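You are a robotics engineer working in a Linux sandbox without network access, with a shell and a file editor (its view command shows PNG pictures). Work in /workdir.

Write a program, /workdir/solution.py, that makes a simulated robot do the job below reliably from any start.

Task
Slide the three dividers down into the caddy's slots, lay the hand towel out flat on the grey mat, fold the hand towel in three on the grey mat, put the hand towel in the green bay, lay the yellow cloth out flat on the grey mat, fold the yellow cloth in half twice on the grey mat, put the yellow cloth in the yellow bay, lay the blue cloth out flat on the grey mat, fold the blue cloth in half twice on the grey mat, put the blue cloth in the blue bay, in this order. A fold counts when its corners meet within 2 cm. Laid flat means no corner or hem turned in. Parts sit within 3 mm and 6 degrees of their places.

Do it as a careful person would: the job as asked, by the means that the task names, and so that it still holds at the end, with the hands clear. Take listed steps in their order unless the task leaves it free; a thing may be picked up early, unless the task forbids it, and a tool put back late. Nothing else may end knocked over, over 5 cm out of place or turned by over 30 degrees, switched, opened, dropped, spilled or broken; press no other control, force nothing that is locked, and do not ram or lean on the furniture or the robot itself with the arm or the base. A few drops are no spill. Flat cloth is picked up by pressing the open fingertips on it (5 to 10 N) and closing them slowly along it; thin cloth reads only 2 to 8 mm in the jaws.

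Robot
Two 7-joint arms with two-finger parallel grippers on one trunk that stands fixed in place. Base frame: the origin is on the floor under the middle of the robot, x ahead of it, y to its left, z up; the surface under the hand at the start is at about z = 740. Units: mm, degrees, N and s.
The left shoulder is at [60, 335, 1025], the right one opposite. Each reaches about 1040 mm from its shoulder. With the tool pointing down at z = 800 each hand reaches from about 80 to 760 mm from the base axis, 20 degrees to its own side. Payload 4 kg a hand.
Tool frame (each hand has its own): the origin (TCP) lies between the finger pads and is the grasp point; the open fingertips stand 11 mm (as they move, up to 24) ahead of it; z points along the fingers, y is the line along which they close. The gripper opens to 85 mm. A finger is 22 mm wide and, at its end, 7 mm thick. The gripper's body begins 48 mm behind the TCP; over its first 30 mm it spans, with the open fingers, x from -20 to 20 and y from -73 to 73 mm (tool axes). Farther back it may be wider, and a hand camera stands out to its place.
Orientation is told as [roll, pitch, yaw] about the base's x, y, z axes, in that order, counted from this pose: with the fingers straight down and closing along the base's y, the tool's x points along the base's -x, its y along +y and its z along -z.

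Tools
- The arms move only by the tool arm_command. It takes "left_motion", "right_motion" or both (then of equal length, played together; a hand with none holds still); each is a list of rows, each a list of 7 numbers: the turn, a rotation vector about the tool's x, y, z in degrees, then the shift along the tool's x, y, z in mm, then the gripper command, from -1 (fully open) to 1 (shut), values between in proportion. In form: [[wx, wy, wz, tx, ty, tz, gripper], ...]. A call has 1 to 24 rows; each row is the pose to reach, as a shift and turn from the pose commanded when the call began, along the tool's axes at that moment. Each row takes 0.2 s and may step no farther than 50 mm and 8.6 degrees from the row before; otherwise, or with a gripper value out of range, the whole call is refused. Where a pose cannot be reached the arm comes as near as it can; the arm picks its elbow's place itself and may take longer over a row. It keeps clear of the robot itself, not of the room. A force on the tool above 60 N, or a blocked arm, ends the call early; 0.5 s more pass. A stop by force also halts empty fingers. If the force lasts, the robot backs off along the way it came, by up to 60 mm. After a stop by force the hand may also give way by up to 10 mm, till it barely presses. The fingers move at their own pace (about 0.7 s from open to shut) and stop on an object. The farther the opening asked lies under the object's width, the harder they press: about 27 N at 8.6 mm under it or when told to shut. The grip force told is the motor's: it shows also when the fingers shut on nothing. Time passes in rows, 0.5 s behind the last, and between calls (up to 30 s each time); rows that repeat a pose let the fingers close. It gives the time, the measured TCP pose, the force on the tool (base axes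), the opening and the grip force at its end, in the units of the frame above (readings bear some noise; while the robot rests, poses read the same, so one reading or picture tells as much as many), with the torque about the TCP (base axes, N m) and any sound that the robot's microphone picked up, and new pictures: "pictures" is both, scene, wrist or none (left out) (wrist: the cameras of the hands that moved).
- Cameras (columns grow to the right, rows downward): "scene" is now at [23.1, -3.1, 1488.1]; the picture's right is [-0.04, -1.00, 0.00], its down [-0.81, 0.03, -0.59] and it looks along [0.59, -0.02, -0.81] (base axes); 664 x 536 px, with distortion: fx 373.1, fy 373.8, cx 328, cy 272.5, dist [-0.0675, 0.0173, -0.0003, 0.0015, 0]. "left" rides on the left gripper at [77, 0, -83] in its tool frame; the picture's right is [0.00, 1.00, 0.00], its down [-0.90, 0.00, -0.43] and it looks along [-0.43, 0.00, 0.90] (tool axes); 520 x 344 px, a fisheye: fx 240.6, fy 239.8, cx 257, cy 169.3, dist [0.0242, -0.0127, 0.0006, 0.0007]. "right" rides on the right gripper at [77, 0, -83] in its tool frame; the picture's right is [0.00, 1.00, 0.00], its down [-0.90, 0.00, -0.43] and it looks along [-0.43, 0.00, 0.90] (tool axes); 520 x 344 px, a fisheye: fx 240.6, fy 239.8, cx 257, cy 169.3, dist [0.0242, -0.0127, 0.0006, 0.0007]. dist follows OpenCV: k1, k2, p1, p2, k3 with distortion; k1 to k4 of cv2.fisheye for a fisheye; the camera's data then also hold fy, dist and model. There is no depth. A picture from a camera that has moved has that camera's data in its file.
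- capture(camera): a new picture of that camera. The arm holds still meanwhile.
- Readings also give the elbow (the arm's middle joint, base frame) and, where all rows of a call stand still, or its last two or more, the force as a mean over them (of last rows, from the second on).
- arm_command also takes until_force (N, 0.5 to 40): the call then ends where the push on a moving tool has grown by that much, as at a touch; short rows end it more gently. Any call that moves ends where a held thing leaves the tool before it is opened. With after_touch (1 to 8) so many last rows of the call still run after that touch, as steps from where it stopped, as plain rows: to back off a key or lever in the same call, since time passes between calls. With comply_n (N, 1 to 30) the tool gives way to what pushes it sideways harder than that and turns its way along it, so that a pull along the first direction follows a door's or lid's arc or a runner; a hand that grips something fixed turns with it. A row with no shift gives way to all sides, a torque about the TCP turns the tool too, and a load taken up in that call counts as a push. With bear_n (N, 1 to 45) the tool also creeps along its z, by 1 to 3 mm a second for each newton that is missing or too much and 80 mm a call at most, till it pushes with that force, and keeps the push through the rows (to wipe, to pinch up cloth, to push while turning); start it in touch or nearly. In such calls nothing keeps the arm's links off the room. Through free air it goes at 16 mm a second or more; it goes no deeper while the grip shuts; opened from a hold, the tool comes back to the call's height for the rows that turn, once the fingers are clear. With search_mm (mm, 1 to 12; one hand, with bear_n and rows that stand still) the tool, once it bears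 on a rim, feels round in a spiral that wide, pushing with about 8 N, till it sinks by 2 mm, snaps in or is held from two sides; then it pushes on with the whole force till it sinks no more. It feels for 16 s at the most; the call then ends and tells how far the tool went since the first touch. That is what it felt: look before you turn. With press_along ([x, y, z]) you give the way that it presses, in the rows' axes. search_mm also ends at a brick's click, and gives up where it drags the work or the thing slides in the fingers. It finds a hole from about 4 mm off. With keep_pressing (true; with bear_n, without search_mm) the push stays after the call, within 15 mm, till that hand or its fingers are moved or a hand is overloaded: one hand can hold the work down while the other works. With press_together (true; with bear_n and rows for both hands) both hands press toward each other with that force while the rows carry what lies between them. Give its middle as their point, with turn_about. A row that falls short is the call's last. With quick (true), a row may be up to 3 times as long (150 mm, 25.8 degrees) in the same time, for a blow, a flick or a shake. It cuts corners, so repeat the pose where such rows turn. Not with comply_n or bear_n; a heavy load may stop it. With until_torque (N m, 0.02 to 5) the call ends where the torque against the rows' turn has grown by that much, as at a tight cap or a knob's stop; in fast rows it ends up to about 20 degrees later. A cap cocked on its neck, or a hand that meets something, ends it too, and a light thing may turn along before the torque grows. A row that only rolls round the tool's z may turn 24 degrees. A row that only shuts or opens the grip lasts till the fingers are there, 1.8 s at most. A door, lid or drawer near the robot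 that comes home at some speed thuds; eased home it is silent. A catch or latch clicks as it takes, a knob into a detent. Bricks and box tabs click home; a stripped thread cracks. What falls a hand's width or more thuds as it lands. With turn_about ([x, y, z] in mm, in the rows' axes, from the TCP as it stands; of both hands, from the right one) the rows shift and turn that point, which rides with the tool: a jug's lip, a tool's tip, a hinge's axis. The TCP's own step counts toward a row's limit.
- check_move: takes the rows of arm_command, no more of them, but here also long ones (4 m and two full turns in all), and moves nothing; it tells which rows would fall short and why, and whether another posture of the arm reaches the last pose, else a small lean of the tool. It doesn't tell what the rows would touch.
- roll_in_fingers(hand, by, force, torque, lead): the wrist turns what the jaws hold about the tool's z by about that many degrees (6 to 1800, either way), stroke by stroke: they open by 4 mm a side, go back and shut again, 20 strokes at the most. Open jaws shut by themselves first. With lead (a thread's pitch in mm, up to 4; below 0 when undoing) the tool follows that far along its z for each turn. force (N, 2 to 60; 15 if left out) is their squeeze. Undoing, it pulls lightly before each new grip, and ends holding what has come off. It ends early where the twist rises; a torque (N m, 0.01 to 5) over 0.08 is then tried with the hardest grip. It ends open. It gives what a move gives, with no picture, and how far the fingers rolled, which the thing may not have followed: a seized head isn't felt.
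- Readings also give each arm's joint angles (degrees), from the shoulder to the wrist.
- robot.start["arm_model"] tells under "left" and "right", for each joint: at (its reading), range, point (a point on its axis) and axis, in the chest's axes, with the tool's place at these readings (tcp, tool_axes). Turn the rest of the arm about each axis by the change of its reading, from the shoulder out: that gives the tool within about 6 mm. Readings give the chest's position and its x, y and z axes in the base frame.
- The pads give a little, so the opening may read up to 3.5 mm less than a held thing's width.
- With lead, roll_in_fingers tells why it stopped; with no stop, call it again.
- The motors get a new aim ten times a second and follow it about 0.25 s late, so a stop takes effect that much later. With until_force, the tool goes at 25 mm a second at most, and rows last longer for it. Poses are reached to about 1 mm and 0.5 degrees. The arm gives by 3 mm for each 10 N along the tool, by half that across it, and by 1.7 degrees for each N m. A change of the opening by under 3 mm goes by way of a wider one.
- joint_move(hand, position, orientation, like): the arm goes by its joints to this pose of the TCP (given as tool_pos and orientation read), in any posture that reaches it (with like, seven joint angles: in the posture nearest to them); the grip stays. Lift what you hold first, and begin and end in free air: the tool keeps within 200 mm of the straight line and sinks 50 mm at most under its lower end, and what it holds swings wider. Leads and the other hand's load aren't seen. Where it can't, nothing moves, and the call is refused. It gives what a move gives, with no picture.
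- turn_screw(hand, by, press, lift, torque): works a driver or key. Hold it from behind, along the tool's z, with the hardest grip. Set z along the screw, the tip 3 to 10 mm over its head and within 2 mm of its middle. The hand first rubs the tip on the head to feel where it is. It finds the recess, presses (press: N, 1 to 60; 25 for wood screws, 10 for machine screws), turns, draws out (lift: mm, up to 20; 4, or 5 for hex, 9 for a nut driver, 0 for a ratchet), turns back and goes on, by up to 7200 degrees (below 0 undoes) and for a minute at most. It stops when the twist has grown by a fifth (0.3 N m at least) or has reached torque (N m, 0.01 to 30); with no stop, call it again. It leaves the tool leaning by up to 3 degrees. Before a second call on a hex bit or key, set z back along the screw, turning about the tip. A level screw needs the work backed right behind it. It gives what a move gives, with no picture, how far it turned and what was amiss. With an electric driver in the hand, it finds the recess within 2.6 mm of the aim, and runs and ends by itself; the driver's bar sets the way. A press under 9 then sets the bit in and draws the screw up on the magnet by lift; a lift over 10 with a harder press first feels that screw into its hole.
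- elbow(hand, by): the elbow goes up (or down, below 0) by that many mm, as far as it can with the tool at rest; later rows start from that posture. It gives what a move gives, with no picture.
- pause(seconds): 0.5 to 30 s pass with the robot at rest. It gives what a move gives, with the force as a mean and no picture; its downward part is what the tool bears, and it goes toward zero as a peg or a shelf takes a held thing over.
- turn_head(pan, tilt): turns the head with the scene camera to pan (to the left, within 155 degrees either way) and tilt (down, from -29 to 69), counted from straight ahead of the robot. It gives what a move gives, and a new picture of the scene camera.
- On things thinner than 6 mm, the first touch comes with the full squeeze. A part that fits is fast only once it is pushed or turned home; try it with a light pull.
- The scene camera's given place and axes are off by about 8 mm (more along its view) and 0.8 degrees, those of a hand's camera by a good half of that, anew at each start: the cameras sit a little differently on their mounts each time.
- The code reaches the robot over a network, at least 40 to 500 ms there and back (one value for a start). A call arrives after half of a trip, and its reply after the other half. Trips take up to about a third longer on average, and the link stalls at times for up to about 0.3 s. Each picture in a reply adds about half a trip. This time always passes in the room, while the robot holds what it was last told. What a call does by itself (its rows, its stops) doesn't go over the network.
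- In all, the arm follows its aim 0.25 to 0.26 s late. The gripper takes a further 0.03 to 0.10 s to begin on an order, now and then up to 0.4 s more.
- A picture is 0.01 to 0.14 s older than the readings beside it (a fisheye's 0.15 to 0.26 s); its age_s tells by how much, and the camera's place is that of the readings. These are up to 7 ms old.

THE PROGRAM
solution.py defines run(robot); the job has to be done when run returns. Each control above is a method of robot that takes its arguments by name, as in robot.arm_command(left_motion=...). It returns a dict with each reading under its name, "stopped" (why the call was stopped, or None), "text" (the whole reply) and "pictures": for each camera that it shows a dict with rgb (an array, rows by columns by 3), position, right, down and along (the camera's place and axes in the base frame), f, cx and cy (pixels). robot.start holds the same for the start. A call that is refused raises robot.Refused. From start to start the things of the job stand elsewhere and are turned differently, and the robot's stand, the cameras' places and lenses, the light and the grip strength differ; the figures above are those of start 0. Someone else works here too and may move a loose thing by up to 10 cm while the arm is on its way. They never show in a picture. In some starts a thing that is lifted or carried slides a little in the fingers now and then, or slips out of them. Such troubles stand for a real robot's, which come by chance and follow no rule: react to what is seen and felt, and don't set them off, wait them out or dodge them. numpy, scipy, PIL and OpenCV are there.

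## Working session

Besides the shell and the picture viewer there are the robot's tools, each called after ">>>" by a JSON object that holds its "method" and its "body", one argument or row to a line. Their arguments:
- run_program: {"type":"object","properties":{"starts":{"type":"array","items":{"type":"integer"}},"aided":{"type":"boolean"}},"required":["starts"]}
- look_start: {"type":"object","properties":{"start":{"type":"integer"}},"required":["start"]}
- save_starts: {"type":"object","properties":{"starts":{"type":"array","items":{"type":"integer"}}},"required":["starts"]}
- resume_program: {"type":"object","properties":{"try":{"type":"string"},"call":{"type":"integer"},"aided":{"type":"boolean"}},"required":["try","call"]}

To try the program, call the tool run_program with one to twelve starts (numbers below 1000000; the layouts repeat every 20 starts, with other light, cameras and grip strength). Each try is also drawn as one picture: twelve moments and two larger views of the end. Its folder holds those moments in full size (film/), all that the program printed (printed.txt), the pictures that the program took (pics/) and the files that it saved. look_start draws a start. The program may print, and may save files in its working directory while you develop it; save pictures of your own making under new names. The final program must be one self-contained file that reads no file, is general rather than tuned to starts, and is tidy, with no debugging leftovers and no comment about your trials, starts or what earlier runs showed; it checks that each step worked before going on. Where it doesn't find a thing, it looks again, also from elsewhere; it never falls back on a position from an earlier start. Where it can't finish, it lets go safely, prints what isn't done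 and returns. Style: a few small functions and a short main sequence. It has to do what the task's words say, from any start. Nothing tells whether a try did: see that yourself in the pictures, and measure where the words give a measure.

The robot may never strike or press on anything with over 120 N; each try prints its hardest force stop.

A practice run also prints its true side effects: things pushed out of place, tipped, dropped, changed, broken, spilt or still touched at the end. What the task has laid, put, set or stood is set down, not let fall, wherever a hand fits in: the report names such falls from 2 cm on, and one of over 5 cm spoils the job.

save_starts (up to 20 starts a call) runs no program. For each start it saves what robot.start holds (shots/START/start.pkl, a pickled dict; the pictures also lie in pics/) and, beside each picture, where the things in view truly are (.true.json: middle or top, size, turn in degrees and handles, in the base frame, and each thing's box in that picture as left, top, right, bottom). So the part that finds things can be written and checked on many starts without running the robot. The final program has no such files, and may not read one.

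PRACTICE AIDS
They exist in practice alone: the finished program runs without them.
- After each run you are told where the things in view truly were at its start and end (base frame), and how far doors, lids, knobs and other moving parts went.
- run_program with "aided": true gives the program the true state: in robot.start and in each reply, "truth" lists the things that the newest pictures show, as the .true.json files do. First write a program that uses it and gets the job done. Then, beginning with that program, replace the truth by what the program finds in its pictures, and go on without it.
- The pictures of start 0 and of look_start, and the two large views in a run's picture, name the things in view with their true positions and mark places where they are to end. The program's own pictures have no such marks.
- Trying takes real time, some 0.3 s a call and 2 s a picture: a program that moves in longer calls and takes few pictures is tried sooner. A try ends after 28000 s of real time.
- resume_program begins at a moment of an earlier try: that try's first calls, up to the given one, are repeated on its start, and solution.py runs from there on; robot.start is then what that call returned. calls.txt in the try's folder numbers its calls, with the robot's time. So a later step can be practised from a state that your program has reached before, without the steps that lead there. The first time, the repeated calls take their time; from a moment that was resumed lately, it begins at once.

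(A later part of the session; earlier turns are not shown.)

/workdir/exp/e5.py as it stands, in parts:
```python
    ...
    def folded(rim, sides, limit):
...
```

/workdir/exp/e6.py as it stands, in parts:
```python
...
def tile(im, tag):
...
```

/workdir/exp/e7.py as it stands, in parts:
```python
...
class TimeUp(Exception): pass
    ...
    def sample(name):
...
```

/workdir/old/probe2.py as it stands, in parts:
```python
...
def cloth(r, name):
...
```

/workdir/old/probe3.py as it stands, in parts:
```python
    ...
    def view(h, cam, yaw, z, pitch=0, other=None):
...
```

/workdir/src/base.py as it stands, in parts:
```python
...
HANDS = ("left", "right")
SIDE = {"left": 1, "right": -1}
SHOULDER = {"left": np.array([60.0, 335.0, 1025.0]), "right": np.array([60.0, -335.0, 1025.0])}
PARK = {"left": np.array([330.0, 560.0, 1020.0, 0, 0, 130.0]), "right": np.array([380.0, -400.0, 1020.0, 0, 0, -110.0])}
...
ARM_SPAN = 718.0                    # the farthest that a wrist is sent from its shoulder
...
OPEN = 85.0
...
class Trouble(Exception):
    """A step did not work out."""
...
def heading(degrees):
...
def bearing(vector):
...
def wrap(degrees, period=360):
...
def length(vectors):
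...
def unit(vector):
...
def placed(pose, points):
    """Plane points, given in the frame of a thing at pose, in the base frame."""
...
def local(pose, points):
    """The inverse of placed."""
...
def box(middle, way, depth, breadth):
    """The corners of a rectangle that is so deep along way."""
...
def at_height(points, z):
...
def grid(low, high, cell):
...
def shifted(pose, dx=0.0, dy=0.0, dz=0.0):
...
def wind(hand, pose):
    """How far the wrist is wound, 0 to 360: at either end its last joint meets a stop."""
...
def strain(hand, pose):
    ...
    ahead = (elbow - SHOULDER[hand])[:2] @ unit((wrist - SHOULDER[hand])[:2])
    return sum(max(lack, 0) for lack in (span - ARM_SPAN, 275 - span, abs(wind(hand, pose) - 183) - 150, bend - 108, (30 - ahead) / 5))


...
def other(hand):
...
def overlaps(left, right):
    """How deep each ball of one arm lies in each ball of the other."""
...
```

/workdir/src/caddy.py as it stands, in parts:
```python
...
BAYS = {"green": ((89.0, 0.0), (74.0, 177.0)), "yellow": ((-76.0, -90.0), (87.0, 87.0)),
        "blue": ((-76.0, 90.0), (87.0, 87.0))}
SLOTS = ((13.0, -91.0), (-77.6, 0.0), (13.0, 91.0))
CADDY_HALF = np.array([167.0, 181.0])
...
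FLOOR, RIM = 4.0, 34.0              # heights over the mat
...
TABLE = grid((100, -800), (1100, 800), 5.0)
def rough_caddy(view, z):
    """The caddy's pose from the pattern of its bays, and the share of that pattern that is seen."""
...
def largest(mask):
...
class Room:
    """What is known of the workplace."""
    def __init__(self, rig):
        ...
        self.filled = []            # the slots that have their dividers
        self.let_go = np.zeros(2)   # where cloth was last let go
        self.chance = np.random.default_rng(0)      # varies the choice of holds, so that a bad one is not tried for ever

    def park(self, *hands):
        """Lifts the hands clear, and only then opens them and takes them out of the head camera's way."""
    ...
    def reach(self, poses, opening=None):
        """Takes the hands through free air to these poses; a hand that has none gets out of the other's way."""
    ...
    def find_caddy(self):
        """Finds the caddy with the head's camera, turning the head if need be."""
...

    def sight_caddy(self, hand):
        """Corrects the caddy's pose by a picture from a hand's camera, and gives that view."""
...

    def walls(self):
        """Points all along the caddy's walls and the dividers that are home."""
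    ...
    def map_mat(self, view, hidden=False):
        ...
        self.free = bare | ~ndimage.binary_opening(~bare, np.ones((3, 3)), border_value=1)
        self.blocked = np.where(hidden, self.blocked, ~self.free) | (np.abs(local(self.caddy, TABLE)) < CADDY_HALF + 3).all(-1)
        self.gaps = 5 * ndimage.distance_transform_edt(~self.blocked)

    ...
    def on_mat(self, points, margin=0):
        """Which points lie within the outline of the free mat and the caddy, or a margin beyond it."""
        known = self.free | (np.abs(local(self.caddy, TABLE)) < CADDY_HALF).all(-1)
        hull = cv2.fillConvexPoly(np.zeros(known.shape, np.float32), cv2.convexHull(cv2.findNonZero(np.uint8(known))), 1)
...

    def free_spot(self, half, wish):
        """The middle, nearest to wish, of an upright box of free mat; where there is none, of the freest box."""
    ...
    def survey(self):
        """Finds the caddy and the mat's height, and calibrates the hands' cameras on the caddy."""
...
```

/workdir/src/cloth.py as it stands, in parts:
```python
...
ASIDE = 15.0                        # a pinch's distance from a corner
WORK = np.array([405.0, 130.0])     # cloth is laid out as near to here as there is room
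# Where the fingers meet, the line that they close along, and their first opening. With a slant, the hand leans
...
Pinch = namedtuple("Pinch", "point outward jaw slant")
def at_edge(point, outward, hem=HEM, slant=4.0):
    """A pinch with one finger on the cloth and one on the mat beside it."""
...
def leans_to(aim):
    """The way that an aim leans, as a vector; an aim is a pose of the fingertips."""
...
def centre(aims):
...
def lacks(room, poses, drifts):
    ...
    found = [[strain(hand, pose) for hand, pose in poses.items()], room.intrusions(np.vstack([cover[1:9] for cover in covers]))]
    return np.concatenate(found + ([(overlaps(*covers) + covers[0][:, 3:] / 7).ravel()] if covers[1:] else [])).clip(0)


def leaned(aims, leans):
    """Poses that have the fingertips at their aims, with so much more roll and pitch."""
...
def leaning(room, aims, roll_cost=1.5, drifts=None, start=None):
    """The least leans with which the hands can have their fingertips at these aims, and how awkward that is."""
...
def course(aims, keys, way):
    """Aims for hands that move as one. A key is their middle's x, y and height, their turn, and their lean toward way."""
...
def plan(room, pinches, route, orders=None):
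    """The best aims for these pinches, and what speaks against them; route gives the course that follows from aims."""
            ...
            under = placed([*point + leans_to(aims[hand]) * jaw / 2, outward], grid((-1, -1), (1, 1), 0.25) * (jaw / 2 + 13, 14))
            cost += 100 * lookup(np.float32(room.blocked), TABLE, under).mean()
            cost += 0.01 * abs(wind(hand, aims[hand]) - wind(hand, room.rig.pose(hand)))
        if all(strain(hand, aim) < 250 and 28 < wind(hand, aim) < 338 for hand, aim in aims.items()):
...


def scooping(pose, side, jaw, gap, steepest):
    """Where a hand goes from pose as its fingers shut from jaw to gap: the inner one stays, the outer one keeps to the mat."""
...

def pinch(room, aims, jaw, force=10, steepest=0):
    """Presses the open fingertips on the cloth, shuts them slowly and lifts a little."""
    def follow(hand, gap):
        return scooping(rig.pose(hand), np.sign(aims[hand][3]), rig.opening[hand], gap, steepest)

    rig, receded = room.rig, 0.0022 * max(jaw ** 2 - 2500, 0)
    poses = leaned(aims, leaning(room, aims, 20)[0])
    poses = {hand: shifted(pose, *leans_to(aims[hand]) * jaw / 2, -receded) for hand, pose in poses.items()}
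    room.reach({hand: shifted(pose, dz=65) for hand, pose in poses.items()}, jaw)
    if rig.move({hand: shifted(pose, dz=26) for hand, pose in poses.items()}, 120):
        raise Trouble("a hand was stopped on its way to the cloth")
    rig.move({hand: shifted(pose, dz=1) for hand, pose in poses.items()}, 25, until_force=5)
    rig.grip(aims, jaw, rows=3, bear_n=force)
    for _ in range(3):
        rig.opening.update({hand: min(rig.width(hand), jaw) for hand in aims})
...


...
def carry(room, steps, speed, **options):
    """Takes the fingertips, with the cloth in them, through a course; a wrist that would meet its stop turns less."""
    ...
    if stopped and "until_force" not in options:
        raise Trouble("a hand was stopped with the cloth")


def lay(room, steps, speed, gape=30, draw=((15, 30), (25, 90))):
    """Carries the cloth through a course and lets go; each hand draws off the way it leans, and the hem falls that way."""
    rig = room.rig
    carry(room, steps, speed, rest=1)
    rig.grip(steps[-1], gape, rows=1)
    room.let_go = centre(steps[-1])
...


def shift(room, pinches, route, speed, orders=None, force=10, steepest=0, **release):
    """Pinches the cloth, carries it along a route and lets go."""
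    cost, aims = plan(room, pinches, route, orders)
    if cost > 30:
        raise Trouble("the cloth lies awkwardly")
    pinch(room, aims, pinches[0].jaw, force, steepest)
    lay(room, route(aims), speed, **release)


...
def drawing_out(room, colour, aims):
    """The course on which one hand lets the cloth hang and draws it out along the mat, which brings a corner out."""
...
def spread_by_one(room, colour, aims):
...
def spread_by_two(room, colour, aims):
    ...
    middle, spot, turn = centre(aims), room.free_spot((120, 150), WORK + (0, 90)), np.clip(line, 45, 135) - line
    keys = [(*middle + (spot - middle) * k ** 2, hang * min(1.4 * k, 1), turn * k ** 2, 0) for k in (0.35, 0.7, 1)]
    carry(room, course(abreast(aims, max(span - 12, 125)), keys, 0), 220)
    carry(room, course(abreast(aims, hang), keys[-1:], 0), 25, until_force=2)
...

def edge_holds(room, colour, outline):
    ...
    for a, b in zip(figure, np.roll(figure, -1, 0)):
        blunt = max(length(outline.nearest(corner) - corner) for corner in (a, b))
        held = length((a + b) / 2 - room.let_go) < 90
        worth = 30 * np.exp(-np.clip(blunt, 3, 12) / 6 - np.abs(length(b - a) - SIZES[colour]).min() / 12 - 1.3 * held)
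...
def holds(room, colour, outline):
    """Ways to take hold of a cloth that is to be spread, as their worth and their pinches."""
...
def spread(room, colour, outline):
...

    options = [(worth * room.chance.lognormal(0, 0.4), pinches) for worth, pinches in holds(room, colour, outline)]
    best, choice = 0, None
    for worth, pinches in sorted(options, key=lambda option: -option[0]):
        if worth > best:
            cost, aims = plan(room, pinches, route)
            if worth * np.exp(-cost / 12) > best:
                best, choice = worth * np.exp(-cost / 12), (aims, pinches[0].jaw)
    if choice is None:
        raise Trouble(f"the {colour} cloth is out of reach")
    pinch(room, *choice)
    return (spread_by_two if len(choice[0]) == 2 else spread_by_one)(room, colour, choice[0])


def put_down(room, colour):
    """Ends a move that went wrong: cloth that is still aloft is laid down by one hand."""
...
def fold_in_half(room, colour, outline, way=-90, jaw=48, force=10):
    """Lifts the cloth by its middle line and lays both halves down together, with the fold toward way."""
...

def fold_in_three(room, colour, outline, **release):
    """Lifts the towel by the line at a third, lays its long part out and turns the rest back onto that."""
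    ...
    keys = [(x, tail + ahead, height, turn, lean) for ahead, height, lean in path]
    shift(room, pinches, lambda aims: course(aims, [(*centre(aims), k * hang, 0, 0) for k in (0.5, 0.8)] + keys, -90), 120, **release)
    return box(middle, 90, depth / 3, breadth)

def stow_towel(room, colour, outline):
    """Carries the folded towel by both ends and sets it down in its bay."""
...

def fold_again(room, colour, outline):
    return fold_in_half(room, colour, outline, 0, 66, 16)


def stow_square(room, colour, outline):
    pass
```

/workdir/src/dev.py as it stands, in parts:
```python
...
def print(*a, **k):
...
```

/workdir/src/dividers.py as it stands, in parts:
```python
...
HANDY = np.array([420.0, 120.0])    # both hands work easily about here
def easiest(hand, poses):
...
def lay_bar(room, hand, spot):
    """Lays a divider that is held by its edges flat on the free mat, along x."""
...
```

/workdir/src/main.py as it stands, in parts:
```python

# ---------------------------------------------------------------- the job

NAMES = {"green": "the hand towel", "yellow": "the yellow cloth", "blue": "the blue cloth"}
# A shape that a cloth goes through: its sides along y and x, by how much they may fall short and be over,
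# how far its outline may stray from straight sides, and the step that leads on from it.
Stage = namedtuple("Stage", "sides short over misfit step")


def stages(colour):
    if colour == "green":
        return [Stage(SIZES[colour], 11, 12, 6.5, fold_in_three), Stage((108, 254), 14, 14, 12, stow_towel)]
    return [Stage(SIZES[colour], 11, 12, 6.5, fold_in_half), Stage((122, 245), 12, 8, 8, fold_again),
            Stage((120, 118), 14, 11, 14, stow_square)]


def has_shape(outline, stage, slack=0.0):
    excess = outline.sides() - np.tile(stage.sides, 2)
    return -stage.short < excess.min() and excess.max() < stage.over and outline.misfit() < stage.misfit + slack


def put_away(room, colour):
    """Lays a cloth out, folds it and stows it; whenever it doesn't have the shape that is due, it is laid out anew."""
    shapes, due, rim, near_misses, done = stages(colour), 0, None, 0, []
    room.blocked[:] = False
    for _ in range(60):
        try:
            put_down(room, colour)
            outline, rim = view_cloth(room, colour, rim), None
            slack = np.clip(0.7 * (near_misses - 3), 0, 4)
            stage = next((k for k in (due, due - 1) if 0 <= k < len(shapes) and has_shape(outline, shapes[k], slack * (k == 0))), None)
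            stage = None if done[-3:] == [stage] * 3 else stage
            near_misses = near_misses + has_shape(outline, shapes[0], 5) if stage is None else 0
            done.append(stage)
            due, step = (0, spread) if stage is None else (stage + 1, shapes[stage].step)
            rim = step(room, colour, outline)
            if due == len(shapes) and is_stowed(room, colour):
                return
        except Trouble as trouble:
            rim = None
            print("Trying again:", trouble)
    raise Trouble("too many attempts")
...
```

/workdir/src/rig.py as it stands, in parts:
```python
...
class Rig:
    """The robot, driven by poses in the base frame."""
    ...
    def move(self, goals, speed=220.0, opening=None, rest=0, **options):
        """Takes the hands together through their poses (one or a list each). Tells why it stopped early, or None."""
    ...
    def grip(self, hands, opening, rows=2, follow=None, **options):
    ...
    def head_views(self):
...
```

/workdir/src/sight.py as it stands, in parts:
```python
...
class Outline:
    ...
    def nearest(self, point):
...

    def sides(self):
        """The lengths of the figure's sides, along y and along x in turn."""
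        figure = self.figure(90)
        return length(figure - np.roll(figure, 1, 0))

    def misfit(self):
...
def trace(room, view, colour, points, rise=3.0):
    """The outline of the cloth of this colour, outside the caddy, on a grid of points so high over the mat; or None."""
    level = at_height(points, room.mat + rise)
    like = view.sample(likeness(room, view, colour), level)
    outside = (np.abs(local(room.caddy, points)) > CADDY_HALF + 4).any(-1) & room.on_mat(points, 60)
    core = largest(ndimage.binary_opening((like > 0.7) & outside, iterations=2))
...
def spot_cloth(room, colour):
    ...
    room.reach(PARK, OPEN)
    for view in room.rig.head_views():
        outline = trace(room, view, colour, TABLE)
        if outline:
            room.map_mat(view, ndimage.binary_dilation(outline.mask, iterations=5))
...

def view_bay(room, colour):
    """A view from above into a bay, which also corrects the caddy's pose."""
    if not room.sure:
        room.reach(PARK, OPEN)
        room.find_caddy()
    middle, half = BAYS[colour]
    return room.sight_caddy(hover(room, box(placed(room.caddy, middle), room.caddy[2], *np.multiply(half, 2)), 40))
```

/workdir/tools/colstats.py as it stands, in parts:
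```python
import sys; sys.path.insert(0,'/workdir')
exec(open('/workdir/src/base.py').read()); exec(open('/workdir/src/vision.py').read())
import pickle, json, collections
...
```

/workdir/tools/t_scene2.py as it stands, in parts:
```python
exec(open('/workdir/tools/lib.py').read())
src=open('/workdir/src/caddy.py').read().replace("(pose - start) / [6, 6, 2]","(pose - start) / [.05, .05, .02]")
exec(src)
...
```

```bash
cd /workdir && mkdir -p old/src_018 && cp src/*.py old/src_018/ && python3 - <<'EOF'
import re
def sub(path, old, new, count=1):
    s=open(path).read(); assert old in s, (path, old[:60]); open(path,'w').write(s.replace(old,new,count))
# base
sub('src/base.py','''    return sum(max(lack, 0) for lack in (span - ARM_SPAN, 275 - span, abs(wind(hand, pose) - 183) - 150, bend - 108, (30 - ahead) / 5))''',
'''    at_chest = min(215 - wrist[0], 120 - SIDE[hand] * wrist[1])
    lacking = span - ARM_SPAN, 275 - span, abs(wind(hand, pose) - 183) - 150, bend - 108, (30 - ahead) / 5, at_chest
    return sum(max(lack, 0) for lack in lacking)''')
# caddy
sub('src/caddy.py','''        self.let_go = np.zeros(2)   # where cloth was last let go
''','''        self.let_go = np.zeros(2)   # where cloth was last let go
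        self.empty = None           # a view of the bay that is to be filled next, and the caddy's pose in it
        self.setbacks = 0           # how many moves in a row have gone wrong
''')
sub('src/caddy.py','''    def sight_caddy(self, hand):''','''    def track_caddy(self, view):
        """Notes it if a view of the head's camera shows the caddy somewhere else."""
        pose, share = rough_caddy(view, self.mat + FLOOR)
        if share > 0.6 and length(box(pose[:2], pose[2], *CADDY_HALF) - box(self.caddy[:2], self.caddy[2], *CADDY_HALF)).max() > 20:
            self.caddy, self.sure = pose, False

    def in_caddy(self, points, margin=0):
        return (np.abs(local(self.caddy, points)) < CADDY_HALF + margin).all(-1)

    def in_bay(self, colour, points, margin=0):
        middle, half = BAYS[colour]
        return (np.abs(local(self.caddy, points) - middle) < np.add(half, margin)).all(-1)

    def sight_caddy(self, hand):''')
sub('src/caddy.py','| (np.abs(local(self.caddy, TABLE)) < CADDY_HALF + 3).all(-1)','| self.in_caddy(TABLE, 3)')
sub('src/caddy.py','self.free | (np.abs(local(self.caddy, TABLE)) < CADDY_HALF).all(-1)','self.free | self.in_caddy(TABLE)')
# sight
sub('src/sight.py','''    def sides(self):
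        """The lengths of the figure's sides, along y and along x in turn."""
        figure = self.figure(90)
        return length(figure - np.roll(figure, 1, 0))
''','''    def sides(self, way=90):
        """The lengths of the figure's sides, along way and across it in turn."""
        figure = self.figure(way)
        return length(figure - np.roll(figure, 1, 0))

    def lack(self, corner):
        return length(self.nearest(corner) - corner)

    def seams(self):
        """How plainly the edge of a layer shows well inside the outline."""
        valleys = ndimage.gaussian_filter(self.shade, 3.0) - ndimage.gaussian_filter(self.shade, 0.8)
        return np.sort(valleys[self.depth > 15])[-30:].min(initial=1.0)
''')
sub('src/sight.py','''colour, outside the caddy, on a grid''','''colour, outside its own bay, on a grid''')
sub('src/sight.py','''    outside = (np.abs(local(room.caddy, points)) > CADDY_HALF + 4).any(-1) & room.on_mat(points, 60)''','''    outside = ~room.in_bay(colour, points, 14) & room.on_mat(points, 60)''')
sub('src/sight.py','''    for view in room.rig.head_views():
        outline = trace''','''    for view in room.rig.head_views():
        room.track_caddy(view)
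        outline = trace''')
s=open('src/sight.py').read(); s=s[:s.index('def view_bay')]+'''def view_bay(room, colour):
    """A view into a bay, always from the same place over it, which also corrects the caddy's pose."""
    if not room.sure:
        room.reach(PARK, OPEN)
        room.find_caddy()
    middle, half = BAYS[colour]
    eye, way = at_height(placed(room.caddy, middle), room.mat), wrap(room.caddy[2], 180)
    poses = [room.rig.overlook("right", eye, max(260, 1.6 * half[1]), yaw, pitch, 9) for yaw in (way, way + 180) for pitch in (0, 10)]
    room.reach({"right": easiest("right", poses)}, OPEN)
    return room.sight_caddy("right")


def trace_in_bay(room, colour):
    """The outline of the cloth in its own bay, where it is paler than the floor was and more coloured than the walls; or None."""
    def vividness(view, spots):
        top = cv2.GaussianBlur(np.float32(view.sample(view.rgb, at_height(spots, room.mat + FLOOR + 4))), (0, 0), 1.0)
        return hues(top) @ np.divide(HUES[colour], length(HUES[colour]) ** 2) + 0.3 * np.log(top.max(-1) + 4)

    view, (empty, caddy), (middle, half) = view_bay(room, colour), room.empty, BAYS[colour]
    points = grid(*placed(room.caddy, middle) + np.outer((-1, 1), [max(half) + 40] * 2), 1.0)
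    change = vividness(view, points) - vividness(empty, placed(caddy, local(room.caddy, points)))
    change -= np.median(change[room.in_bay(colour, points, 40) & ~room.in_bay(colour, points, 5)])
    found = (change < -0.09) & room.in_bay(colour, points) | (change > 0.35) & room.in_bay(colour, points, 30)
    mask = ndimage.binary_fill_holes(largest(ndimage.binary_closing(ndimage.binary_opening(found, iterations=2), iterations=3)))
    if mask.sum() > 2500:
        return Outline(mask, points, view.sample(view.rgb, at_height(points, room.mat + FLOOR + 4)))


def find_cloth(room, colour, rim):
    """A cloth's outline, on the mat or else in its own bay."""
    try:
        return view_cloth(room, colour, rim)
    except Trouble:
        outline = trace_in_bay(room, colour)
        if not outline:
            raise
        return outline
'''
open('src/sight.py','w').write(s)
# cloth
C='src/cloth.py'
sub(C,'(overlaps(*covers) + covers[0][:, 3:] / 7).ravel()','(overlaps(*covers) + covers[0][:, 3:] / 7 + 3).ravel()')
sub(C,'''            cost += 100 * lookup(np.float32(room.blocked), TABLE, under).mean()
''','''            cost += 100 * (lookup(np.float32(room.blocked), TABLE, under).mean() + room.in_caddy(under, 5).any())
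''')
sub(C,'''def pinch(room, aims, jaw, force=10, steepest=0):
    """Presses the open fingertips on the cloth, shuts them slowly and lifts a little."""
    def follow(hand, gap):
        return scooping(rig.pose(hand), np.sign(aims[hand][3]), rig.opening[hand], gap, steepest)

    rig, receded = room.rig, 0.0022 * max(jaw ** 2 - 2500, 0)
    poses = leaned(aims, leaning(room, aims, 20)[0])
    poses = {hand: shifted(pose, *leans_to(aims[hand]) * jaw / 2, -receded) for hand, pose in poses.items()}
    room.reach({hand: shifted(pose, dz=65) for hand, pose in poses.items()}, jaw)
    if rig.move({hand: shifted(pose, dz=26) for hand, pose in poses.items()}, 120):
        raise Trouble("a hand was stopped on its way to the cloth")
    rig.move({hand: shifted(pose, dz=1) for hand, pose in poses.items()}, 25, until_force=5)
    rig.grip(aims, jaw, rows=3, bear_n=force)
''','''def press(room, aims, jaw, force):
    """Presses the fingertips, so far apart, on the cloth."""
    rig, receded = room.rig, 0.0022 * max(jaw ** 2 - 2500, 0)
    poses = leaned(aims, leaning(room, aims, 20)[0])
    poses = {hand: shifted(pose, *leans_to(aims[hand]) * jaw / 2, -receded) for hand, pose in poses.items()}
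    room.reach({hand: shifted(pose, dz=65) for hand, pose in poses.items()}, jaw)
    if rig.move({hand: shifted(pose, dz=26) for hand, pose in poses.items()}, 120):
        raise Trouble("a hand was stopped on its way to the cloth")
    rig.move({hand: shifted(pose, dz=1) for hand, pose in poses.items()}, 25, until_force=5)
    rig.grip(aims, jaw, rows=3, bear_n=force)
    if any(rig.pose(hand)[2] > pose[2] + RIM - 6 for hand, pose in poses.items()):
        raise Trouble("something hard lies under the fingers")


def pinch(room, aims, jaw, force=10, steepest=0):
    """Presses the open fingertips on the cloth, shuts them slowly and lifts a little."""
    def follow(hand, gap):
        return scooping(rig.pose(hand), np.sign(aims[hand][3]), rig.opening[hand], gap, steepest)

    rig = room.rig
    press(room, aims, jaw, force)
''')
sub(C,'''    keys = [(*middle + (spot - middle) * k ** 2, hang * min(1.4 * k, 1), turn * k ** 2, 0) for k in (0.35, 0.7, 1)]
''','''    keys = [(*middle + (spot - middle) * far, high * hang, turned * turn, 0)
            for far, high, turned in ((0.05, 0.25, 0.55), (0.15, 0.55, 1), (0.5, 1, 1), (1, 1, 1))]
''')
sub(C,'''        blunt = max(length(outline.nearest(corner) - corner) for corner in (a, b))
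''','''        blunt = max(outline.lack(a), outline.lack(b))
''')
sub(C,'''    options = [(worth * room.chance.lognormal(0, 0.4), pinches) for worth, pinches in holds(room, colour, outline)]
    best, choice = 0, None
    for worth, pinches in sorted(options, key=lambda option: -option[0]):
        if worth > best:
            cost, aims = plan(room, pinches, route)
            if worth * np.exp(-cost / 12) > best:
                best, choice = worth * np.exp(-cost / 12), (aims, pinches[0].jaw)
    if choice is None:
        raise Trouble(f"the {colour} cloth is out of reach")
    pinch(room, *choice)
    return (spread_by_two if len(choice[0]) == 2 else spread_by_one)(room, colour, choice[0])
''','''    options = [(worth * room.chance.lognormal(0, 0.4 + 0.5 * room.setbacks), pinches) for worth, pinches in holds(room, colour, outline)]
    best, choice = 0, None
    for worth, pinches in sorted(options, key=lambda option: -option[0]):
        if worth > best:
            cost, aims = plan(room, pinches, route)
            if cost < 25 and worth * np.exp(-cost / 12) > best:
                best, choice = worth * np.exp(-cost / 12), (aims, pinches[0].jaw)
    if choice is None:
        return fetch(room, colour, outline)
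    pinch(room, *choice)
    return (spread_by_two if len(choice[0]) == 2 else spread_by_one)(room, colour, choice[0])


def fetch(room, colour, outline):
    """Draws out a cloth that has no edge free, by a place that is well clear of the caddy's walls."""
    spots, depths = outline.grid[outline.mask][::37], outline.depth[outline.mask][::37]
    clearances = length(spots[:, None] - room.walls()).min(1)
    reaches = np.min([length(spots - SHOULDER[hand][:2]) for hand in HANDS], 0)
    worths = depths.clip(0, 25) + 3 * clearances.clip(0, 55) - (reaches - 700).clip(0)
    spot = spots[room.chance.normal(worths, 1 + 3 * room.setbacks).argmax()]
    plans = [plan(room, [Pinch(spot, way, 48, 0)], lambda aims: drawing_out(room, colour, aims)) for way in range(0, 180, 45)]
    aims = min(plans, key=lambda found: found[0])[1]
    if aims is None or length(spot - room.walls()).min() < 40:
        raise Trouble(f"the {colour} cloth is out of reach")
    pinch(room, aims, 48, 7)
    return spread_by_one(room, colour, aims)


def smooth_corner(room, colour, outline):
    """Holds the cloth down with one finger, and strokes its bluntest corner outward with the other."""
    rig, corner = room.rig, max(outline.figure(90), key=outline.lack)
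    way, inside = unit(corner - outline.middle), 2 * outline.lack(corner) + 16
    cost, aims = plan(room, [Pinch(corner - inside * way, bearing(way), 3, -1.5)], lambda aims: [aims] * 5)
    if cost > 30:
        raise Trouble("the cloth lies awkwardly")
    press(room, aims, 3, 6)
    rig.grip(aims, min(inside + 12, 75), 12, lambda hand, gap: shifted(rig.pose(hand), *way * (gap - 3) / 2), bear_n=6)
    return outline.rim
''')
s=open(C).read(); s=s[:s.index('def stow_towel')]+'''def fold_again(room, colour, outline):
    return fold_in_half(room, colour, outline, 0, 66, 16)


def turn_to_bay(room, colour):
    """The way that the fold round all a cloth's layers faces on the mat, and the way that it is to face in the bay."""
    return (90, 180 + wrap(room.caddy[2], 180)) if colour == "green" else (0, wrap(room.caddy[2], 90))


def stow(room, colour, outline):
    """Takes the folded cloth by both ends of the fold that runs round all its layers, and lays it down in its bay."""
    def route(aims):
        back, turn = centre(aims) - 25 * heading(outward), wrap(way - outward)
        keys = [(*bay + ahead * heading(way), height, turn, 28) for ahead, height in path]
        return course(aims, [(*back, 0.7 * hang, 0, 10), (*back, depth + 35, 0, 10), *keys], way)

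    view_bay(room, colour)
    bay, (spine, way), (hem, thickness) = placed(room.caddy, BAYS[colour][0]), turn_to_bay(room, colour), SPINES[colour]
    rear_left, rear_right, front_right, front_left = outline.figure(spine)
    along, depth = unit(front_left - front_right), length(front_left + front_right - rear_left - rear_right) / 2
    outward, hang, first = bearing(along) - 90, depth - hem + 4, 11 - depth / 2
    path = [(first, depth + 35)] * 3 + [(first + k * (depth - hem), FLOOR + 18 + (hang - 14) * (1 - k ** 1.4)) for k in (0, 0.3, 0.55, 0.8, 1)]
    pinches = [at_edge(end, outward, hem, np.degrees(thickness / (hem + 8))) for end in (front_left - ASIDE * along, front_right + ASIDE * along)]
    cost, aims = plan(room, pinches, route, [HANDS[::-1] if spine else HANDS])
    if cost > 30:
        raise Trouble("the cloth lies awkwardly")
    pinch(room, aims, hem + 8, steepest=21)
    if min(map(room.rig.width, HANDS)) < thickness / 2 + 0.5:
        raise Trouble("not all layers are in the fingers")
    steps = route(aims)
    carry(room, steps[:-5], 130)
    lay(room, steps[-5:], 25, 34, until_force=10)
'''
open(C,'w').write(s)
sub(C,'''def lay(room, steps, speed, gape=30, draw=((15, 30), (25, 90))):''','''def lay(room, steps, speed, gape=30, draw=((15, 30), (25, 90)), **options):''')
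sub(C,'''    carry(room, steps, speed, rest=1)
    rig.grip(steps[-1], gape, rows=1)''','''    if carry(room, steps, speed, rest=1, **options):
        raise Trouble("a hand was stopped with the cloth")
    rig.grip(steps[-1], gape, rows=1)''')
sub(C,'''        raise Trouble("a hand was stopped with the cloth")


def lay''','''        raise Trouble("a hand was stopped with the cloth")
    return stopped


def lay''')
sub(C,'''WORK = np''','''SPINES = {"green": (52, 9), "yellow": (42, 7), "blue": (42, 7)}     # a folded cloth's hem in a pinch, and its thickness
WORK = np''')
sub(C,'''def shift(room, pinches, route, speed, orders=None, force=10, steepest=0, **release):
    """Pinches the cloth, carries it along a route and lets go."""
    cost, aims = plan(room, pinches, route, orders)
    if cost > 30:
        raise Trouble("the cloth lies awkwardly")
    pinch(room, aims, pinches[0].jaw, force, steepest)
''','''def shift(room, pinches, route, speed, force=10, **release):
    """Pinches the cloth, carries it along a route and lets go."""
    cost, aims = plan(room, pinches, route)
    if cost > 30:
        raise Trouble("the cloth lies awkwardly")
    pinch(room, aims, pinches[0].jaw, force)
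''')
sub(C,'''def fold_in_three(room, colour, outline, **release):''','''def fold_in_three(room, colour, outline, draw=((30, 0), (40, 80))):''')
sub(C,'''+ keys, -90), 120, **release)''','''+ keys, -90), 120, draw=draw)''')
open('src/main.py','w').write('''

# ---------------------------------------------------------------- the job

NAMES = {"green": "the hand towel", "yellow": "the yellow cloth", "blue": "the blue cloth"}
# A shape that a cloth goes through: its sides along y and x, by how much they may fall short and be over,
# how far its outline may stray from straight sides, and the step that leads on from it.
Stage = namedtuple("Stage", "sides short over misfit step")


def stages(colour):
    if colour == "green":
        return [Stage(SIZES[colour], 11, 12, 6.5, fold_in_three), Stage((108, 256), 14, 14, 12, stow)]
    return [Stage(SIZES[colour], 11, 12, 6.5, fold_in_half), Stage((122, 245), 12, 8, 8, fold_again),
            Stage((121, 120), 12, 11, 11, stow)]


def has_shape(outline, stage, slack=0.0, way=90):
    excess = outline.sides(way) - np.tile(stage.sides, 2)
    return (-stage.short < excess.min() and excess.max() < stage.over and outline.misfit() < stage.misfit + slack
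            and (stage.step is not stow or outline.seams() < 0.027))


def is_stowed(room, colour):
    """Whether a cloth lies within its bay, and is still folded."""
    outline, (spine, way) = trace_in_bay(room, colour), turn_to_bay(room, colour)
    return outline and room.in_bay(colour, outline.rim, 4).all() and has_shape(outline, stages(colour)[-1], way=90 + way - spine)


def next_step(colour, outline, due, history):
    """The step that a cloth's shape calls for, and the stage that is due after it. No step is tried for ever."""
    shapes = stages(colour)
    slack = np.clip(0.5 * (history.count(smooth_corner) - 3), 0, 2)
    for k in (due, due - 1):
        if 0 <= k < len(shapes) and has_shape(outline, shapes[k], slack * (k == 0)) and history[-3:] != [shapes[k].step] * 3:
            return shapes[k].step, k + 1
    blunt = max(map(outline.lack, outline.figure(90)))
    if has_shape(outline, shapes[0], 18) and blunt > outline.misfit() - 1 and history[-3:] != [smooth_corner] * 3:
        return smooth_corner, 0
    return spread, 0


def put_away(room, colour):
    """Lays a cloth out, folds it and stows it; whenever it doesn't have the shape that is due, it is laid out anew."""
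    due, rim, history, room.empty = 0, None, [], None
    room.blocked[:] = False
    for _ in range(120):
        try:
            put_down(room, colour)
            room.empty = room.empty or (view_bay(room, colour), room.caddy)
            if history[-1:] == [stow] and is_stowed(room, colour):
                return
            outline = find_cloth(room, colour, rim)
            step, due = next_step(colour, outline, due, history)
            history.append(step)
            rim, room.setbacks = step(room, colour, outline), 0
        except Trouble as trouble:
            rim, room.setbacks = None, min(room.setbacks + 1, 4)
            print("Trying again:", trouble)
    raise Trouble("too many attempts")


def let_go(room):
    """Sets down whatever is still held, and takes the hands clear."""
    holders = [hand for hand in HANDS if room.rig.holds(hand)]
    if holders[1:]:
        room.rig.grip(holders[1:], 45)
        room.park(*holders[1:])
    if holders:
        lay_bar(room, holders[0], room.free_spot((125, 70), HANDY))
    room.park(*HANDS)


def run(robot):
    room = Room(Rig(robot))
    jobs = [(f"divider {number}", fit_divider, slot) for number, slot in enumerate(SLOTS, 1)]
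    jobs += [(name, put_away, colour) for colour, name in NAMES.items()]
    try:
        room.survey()
        while jobs:
            name, job, thing = jobs[0]
            job(room, thing)
            print("Done:", name)
            jobs.pop(0)
    except (Trouble, robot.Refused) as trouble:
        print(f"Stopped, as {trouble}. Not done:", ", ".join(job[0] for job in jobs))
    finally:
        let_go(room)
''')
EOF
cat /tmp/d3.py | head -40; cat tools/dry.py | head -80
```

```text
def seen(c):
    o=shape(c); hover(room,o.rim,30); return o
STACK=[None]
def _view_cloth(room,colour,rim=None,lowest=320):
    o=shape(STACK[0]); hover(room,o.rim,30,lowest); return o
PRACTICE.update(blue=4,yellow=5,green=3)
STACK[0]=box((405,150),3,121,121); trial('stow blue',stow_any,room,'blue',seen(STACK[0]))
trial('stow yellow',stow_any,room,'yellow',seen(STACK[0]))
STACK[0]=box((405,175),2,250,110)
for i in range(3): trial('stow towel',stow_any,room,'green',seen(STACK[0]))
trial('three',fold_in_three,room,'green',seen(box((405,262),92,346,246)))
trial('again',fold_again,room,'blue',seen(box((405,150),2,245,122)))
names_=list(STYLES)
for i in range(8):
    draw_style=lambda: names_[i]
    trial('spread '+names_[i],spread,room,'blue',seen(box((405,250),3*i-9,245,245)))
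    builtins.print('   ',PENDING[0])
trial('spread towel',spread,room,'green',seen(box((405,300),3,246,346)))
o=seen(box((405,175),2,250,110))
trial('towel spine',spine_move,room,o,90,np.array([405,160.]),90,0,52,9,10,22,{})
o=seen(box((405,175),2,250,110))
trial('towel spine real',spine_move,room,o,90,placed(room.caddy,BAYS['green'][0]),180,4,52,9,10,22,{})
o=seen(box((405,175),2,250,110))
trial('towel ends',ends_move,room,o,np.array([405,160.]),0,0,45,9,10,22,{})
# kinematic dry run with predicted elbows and synthetic outlines: finds coding errors, awkward plans and arm clashes
import sys, os, pickle, glob, time, numpy as np
os.makedirs('/tmp/dry_start208', exist_ok=True); os.chdir('/tmp/dry_start208')
exec(open('/workdir/solution.py').read().replace('def run(', 'def run_('))
def raw(run, n): return pickle.load(open('/workdir/runs/%s/v/%04d.pkl'%(run,n),'rb'))
ST = pickle.load(open(glob.glob('/workdir/shots/*/start.pkl')[0],'rb'))
class Fake:
    Refused = KeyError
    def __init__(s):
        s.st = dict(ST); s.start = s.st; s.st['text']='clock'; s.worst = -99; s.low = 99
        s.arms = {h: Arm(ST['arm_model'][h], ST['chest position']) for h in HANDS}
    def pose(s, h): return np.array([*s.st[h+'_tool_pos'],*s.st[h+'_orientation']])
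    def ik(s, h, pose, angles, n=3):
        a = s.arms[h]
        for _ in range(n):
            frames=[np.eye(3)]
            for turn in Rotation.from_rotvec(a.axes*(angles-a.zero)[:,None],degrees=True).as_matrix(): frames.append(frames[-1]@turn)
            points=np.einsum("nij,nj->ni",frames,a.links).cumsum(0); axes=np.einsum("nij,nj->ni",frames[:-1],a.axes)
            rates=np.vstack([np.cross(axes,points[-1]-points[:-1]).T/300,axes.T])
            error=np.array([*(pose[:3]-points[-1])/300,*Rotation.from_matrix(tool_axes(pose)@(frames[-1]@a.tool).T).as_rotvec()])
            angles=angles+np.degrees(rates.T@np.linalg.solve(rates@rates.T+2e-3*np.eye(6),error)).clip(-12,12); angles=np.clip(angles,*a.stops)
        s.st[h+'_joint angles']=list(angles); s.st[h+'_elbow']=list(points[3]); s.st[h+'_tool_pos']=list(pose[:3]); s.st[h+'_orientation']=list(wrap(pose[3:]))
        if abs(angles[6])>172 or 300*length(error[:3])>12: print('DRY limit', h, pose.round(), angles.round(), round(300*length(error[:3])))
    def out(s, dt): s.st = dict(s.st, clock=s.st['clock']+dt, stopped=None); return s.st
    def joint_move(s, hand, position, orientation, like):
        s.ik(hand, np.array([*position,*orientation]), np.array(like), 30); return s.out(4)
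    def arm_command(s, **k):
        hs=[h for h in HANDS if h+'_motion' in k]; p0={h:s.pose(h) for h in hs}; n=len(k[hs[0]+'_motion']); assert n<=24
        if k.get('until_force')==2: n=min(n,2)
        for i in range(n):
            for h in hs:
                r=np.array(k[h+'_motion'][i]); A=tool_axes(p0[h])
                R=A@Rotation.from_rotvec(r[:3],degrees=True).as_matrix()@np.diag([-1,1,-1])
                s.ik(h,np.array([*(p0[h][:3]+A@r[3:6]),*Rotation.from_matrix(R).as_euler('xyz',degrees=True)]),np.array(s.st[h+'_joint angles']))
                s.st[h+'_width']=max(3,(1-r[6])*42.5)
            s.worst=max(s.worst,overlaps(*[balls(h,s.pose(h),np.array(s.st[h+'_elbow'])-limbs(h,s.pose(h))[1]) for h in HANDS]).max())
        return s.out(0.2*n+0.8)
    def elbow(s,hand,by):
        pose=s.pose(hand); like=[-SIDE[hand]*bearing(pose[:2]-SHOULDER[hand][:2])-10,35,-12,85,5,60,185-wind(hand,pose)]
        now=np.array(s.st[hand+'_joint angles']); d=length(np.array(s.st[hand+'_elbow'])-limbs(hand,pose)[1]); s.ik(hand,pose,np.array(like),30)
        good=np.array(s.st[hand+'_joint angles']); s.ik(hand,pose,good+(now-good)*min(55/d,1),10); return s.out(2)
    def pause(s,**k): return s.out(1)
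    def turn_head(s,**k): return s.out(1)
fake=Fake(); room=load_state(Spy(fake),'/workdir/runs/010_start208/state_survey.pkl'); rig=room.rig
scene=raw('010_start208',3) if raw('010_start208',3)[0]=='scene' else None
nums=sorted(int(f[-8:-4]) for f in glob.glob('/workdir/runs/010_start208/v/*.pkl'))
scene=next(raw('010_start208',n) for n in nums if raw('010_start208',n)[0]=='scene')
Rig.picture=lambda self,camera: scene[1]
room.map_mat(View(scene[1])); room.sure=True; room.sight_caddy=lambda hand: View(scene[1])
def shape(corners):
    corners=np.array(corners,float); pts=grid(corners.min(0)-30,corners.max(0)+30,1.0)
    m=cv2.fillPoly(np.zeros(pts.shape[:2],np.uint8),[np.int32((corners-pts[0,0])[:,::-1])],1)>0
    o=Outline(m,pts,np.full((*m.shape,3),100.)); o.view=View(scene[1]); LAST[0]=o; return o
def trial(name, f, *a):
    fake.worst=-99; t=time.time(); c=fake.st['clock']
    try: r=f(*a); r=None if r is None else (np.min(r,0).round(),np.max(r,0).round())
    except Trouble as e: r='TROUBLE %s'%e; put_down(room,'blue')
    builtins.print(name,r,'overlap',round(fake.worst),'robot s',round(fake.st['clock']-c),'cpu',round(time.time()-t,1))
names=['tcp','g+','g-','cam','body','conn','b2','b3','b4','wr','f1','f2','f3','f4','f5','elb','sh','u1','u2','u3']
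def _c2(self, goals):
    paths = dict(zip(goals, in_steps([self.unwound(hand, poses) for hand, poses in goals.items()], 240)))
    B=[self.sweep(hand, paths.get(hand, [self.pose(hand)])) for hand in HANDS]; o=overlaps(*B); k,i,j=np.unravel_index(o.argmax(),o.shape)
    if o.max()>0 and len(goals)==2:
        P=[paths[h][k] for h in HANDS]
        builtins.print('   clash',round(o.max()),'step',k,'of',len(o),names[i],names[j],P[0].round(),P[1].round(),'drift',[(b[k,15,:3]-limbs(h,p)[1]).round() for h,p,b in zip(HANDS,P,B)],'drift0',[round(length(b[0,15,:3]-limbs(h,paths[h][0])[1])) for h,b in zip(HANDS,B)])
    return _clash(self, goals)
Rig.clash=_c2
room.park(*HANDS)
exec(open(sys.argv[1]).read())
```

```bash
cd /workdir && ls && wc -l src/*.py exp/*.py tools/*.py && cat build.sh
```

```text
__pycache__
build.sh
exp
old
pics
runs
shots
solution.py
src
start0
tools
view
   142 src/base.py
   251 src/caddy.py
   430 src/cloth.py
   101 src/dev.py
   312 src/dividers.py
    88 src/main.py
   222 src/rig.py
   193 src/sight.py
   127 src/vision.py
     9 exp/div.py
    18 exp/drop.py
    83 exp/e1.py
    41 exp/e2.py
    40 exp/e3.py
   209 exp/e4.py
   172 exp/e5.py
   113 exp/e6.py
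   188 exp/e7.py
    38 exp/p1.py
    13 tools/acts.py
    10 tools/bays.py
    21 tools/bund.py
    17 tools/colstats.py
    38 tools/corners.py
    69 tools/dry.py
    15 tools/f2.py
    34 tools/fake.py
     6 tools/joints.py
    12 tools/lib.py
    19 tools/mont.py
    27 tools/moves.py
     9 tools/om.py
     9 tools/pinchstat.py
    21 tools/pm.py
    14 tools/post.py
    21 tools/pv.py
    11 tools/sel.py
    18 tools/seq.py
    15 tools/t_cal.py
    25 tools/t_cal2.py
    18 tools/t_cal3.py
    19 tools/t_cal4.py
    12 tools/t_div.py
    12 tools/t_div2.py
     6 tools/t_fit.py
    10 tools/t_lean.py
    15 tools/t_scene.py
    13 tools/t_scene2.py
    19 tools/t_slot.py
    23 tools/tucks.py
    12 tools/zo.py
  3360 total
#!/bin/bash
# usage: build.sh experiment.py   (dev build)  |  build.sh (final build)
cd /workdir/src
parts=""; for f in base vision rig caddy dividers sight cloth main; do [ -f $f.py ] && parts="$parts $f.py"; done
if [ -n "$1" ]; then cat $parts dev.py ../exp/$1 > ../solution.py; else cat $parts > ../solution.py; fi
python3 -m py_compile ../solution.py && wc -l ../solution.py
```

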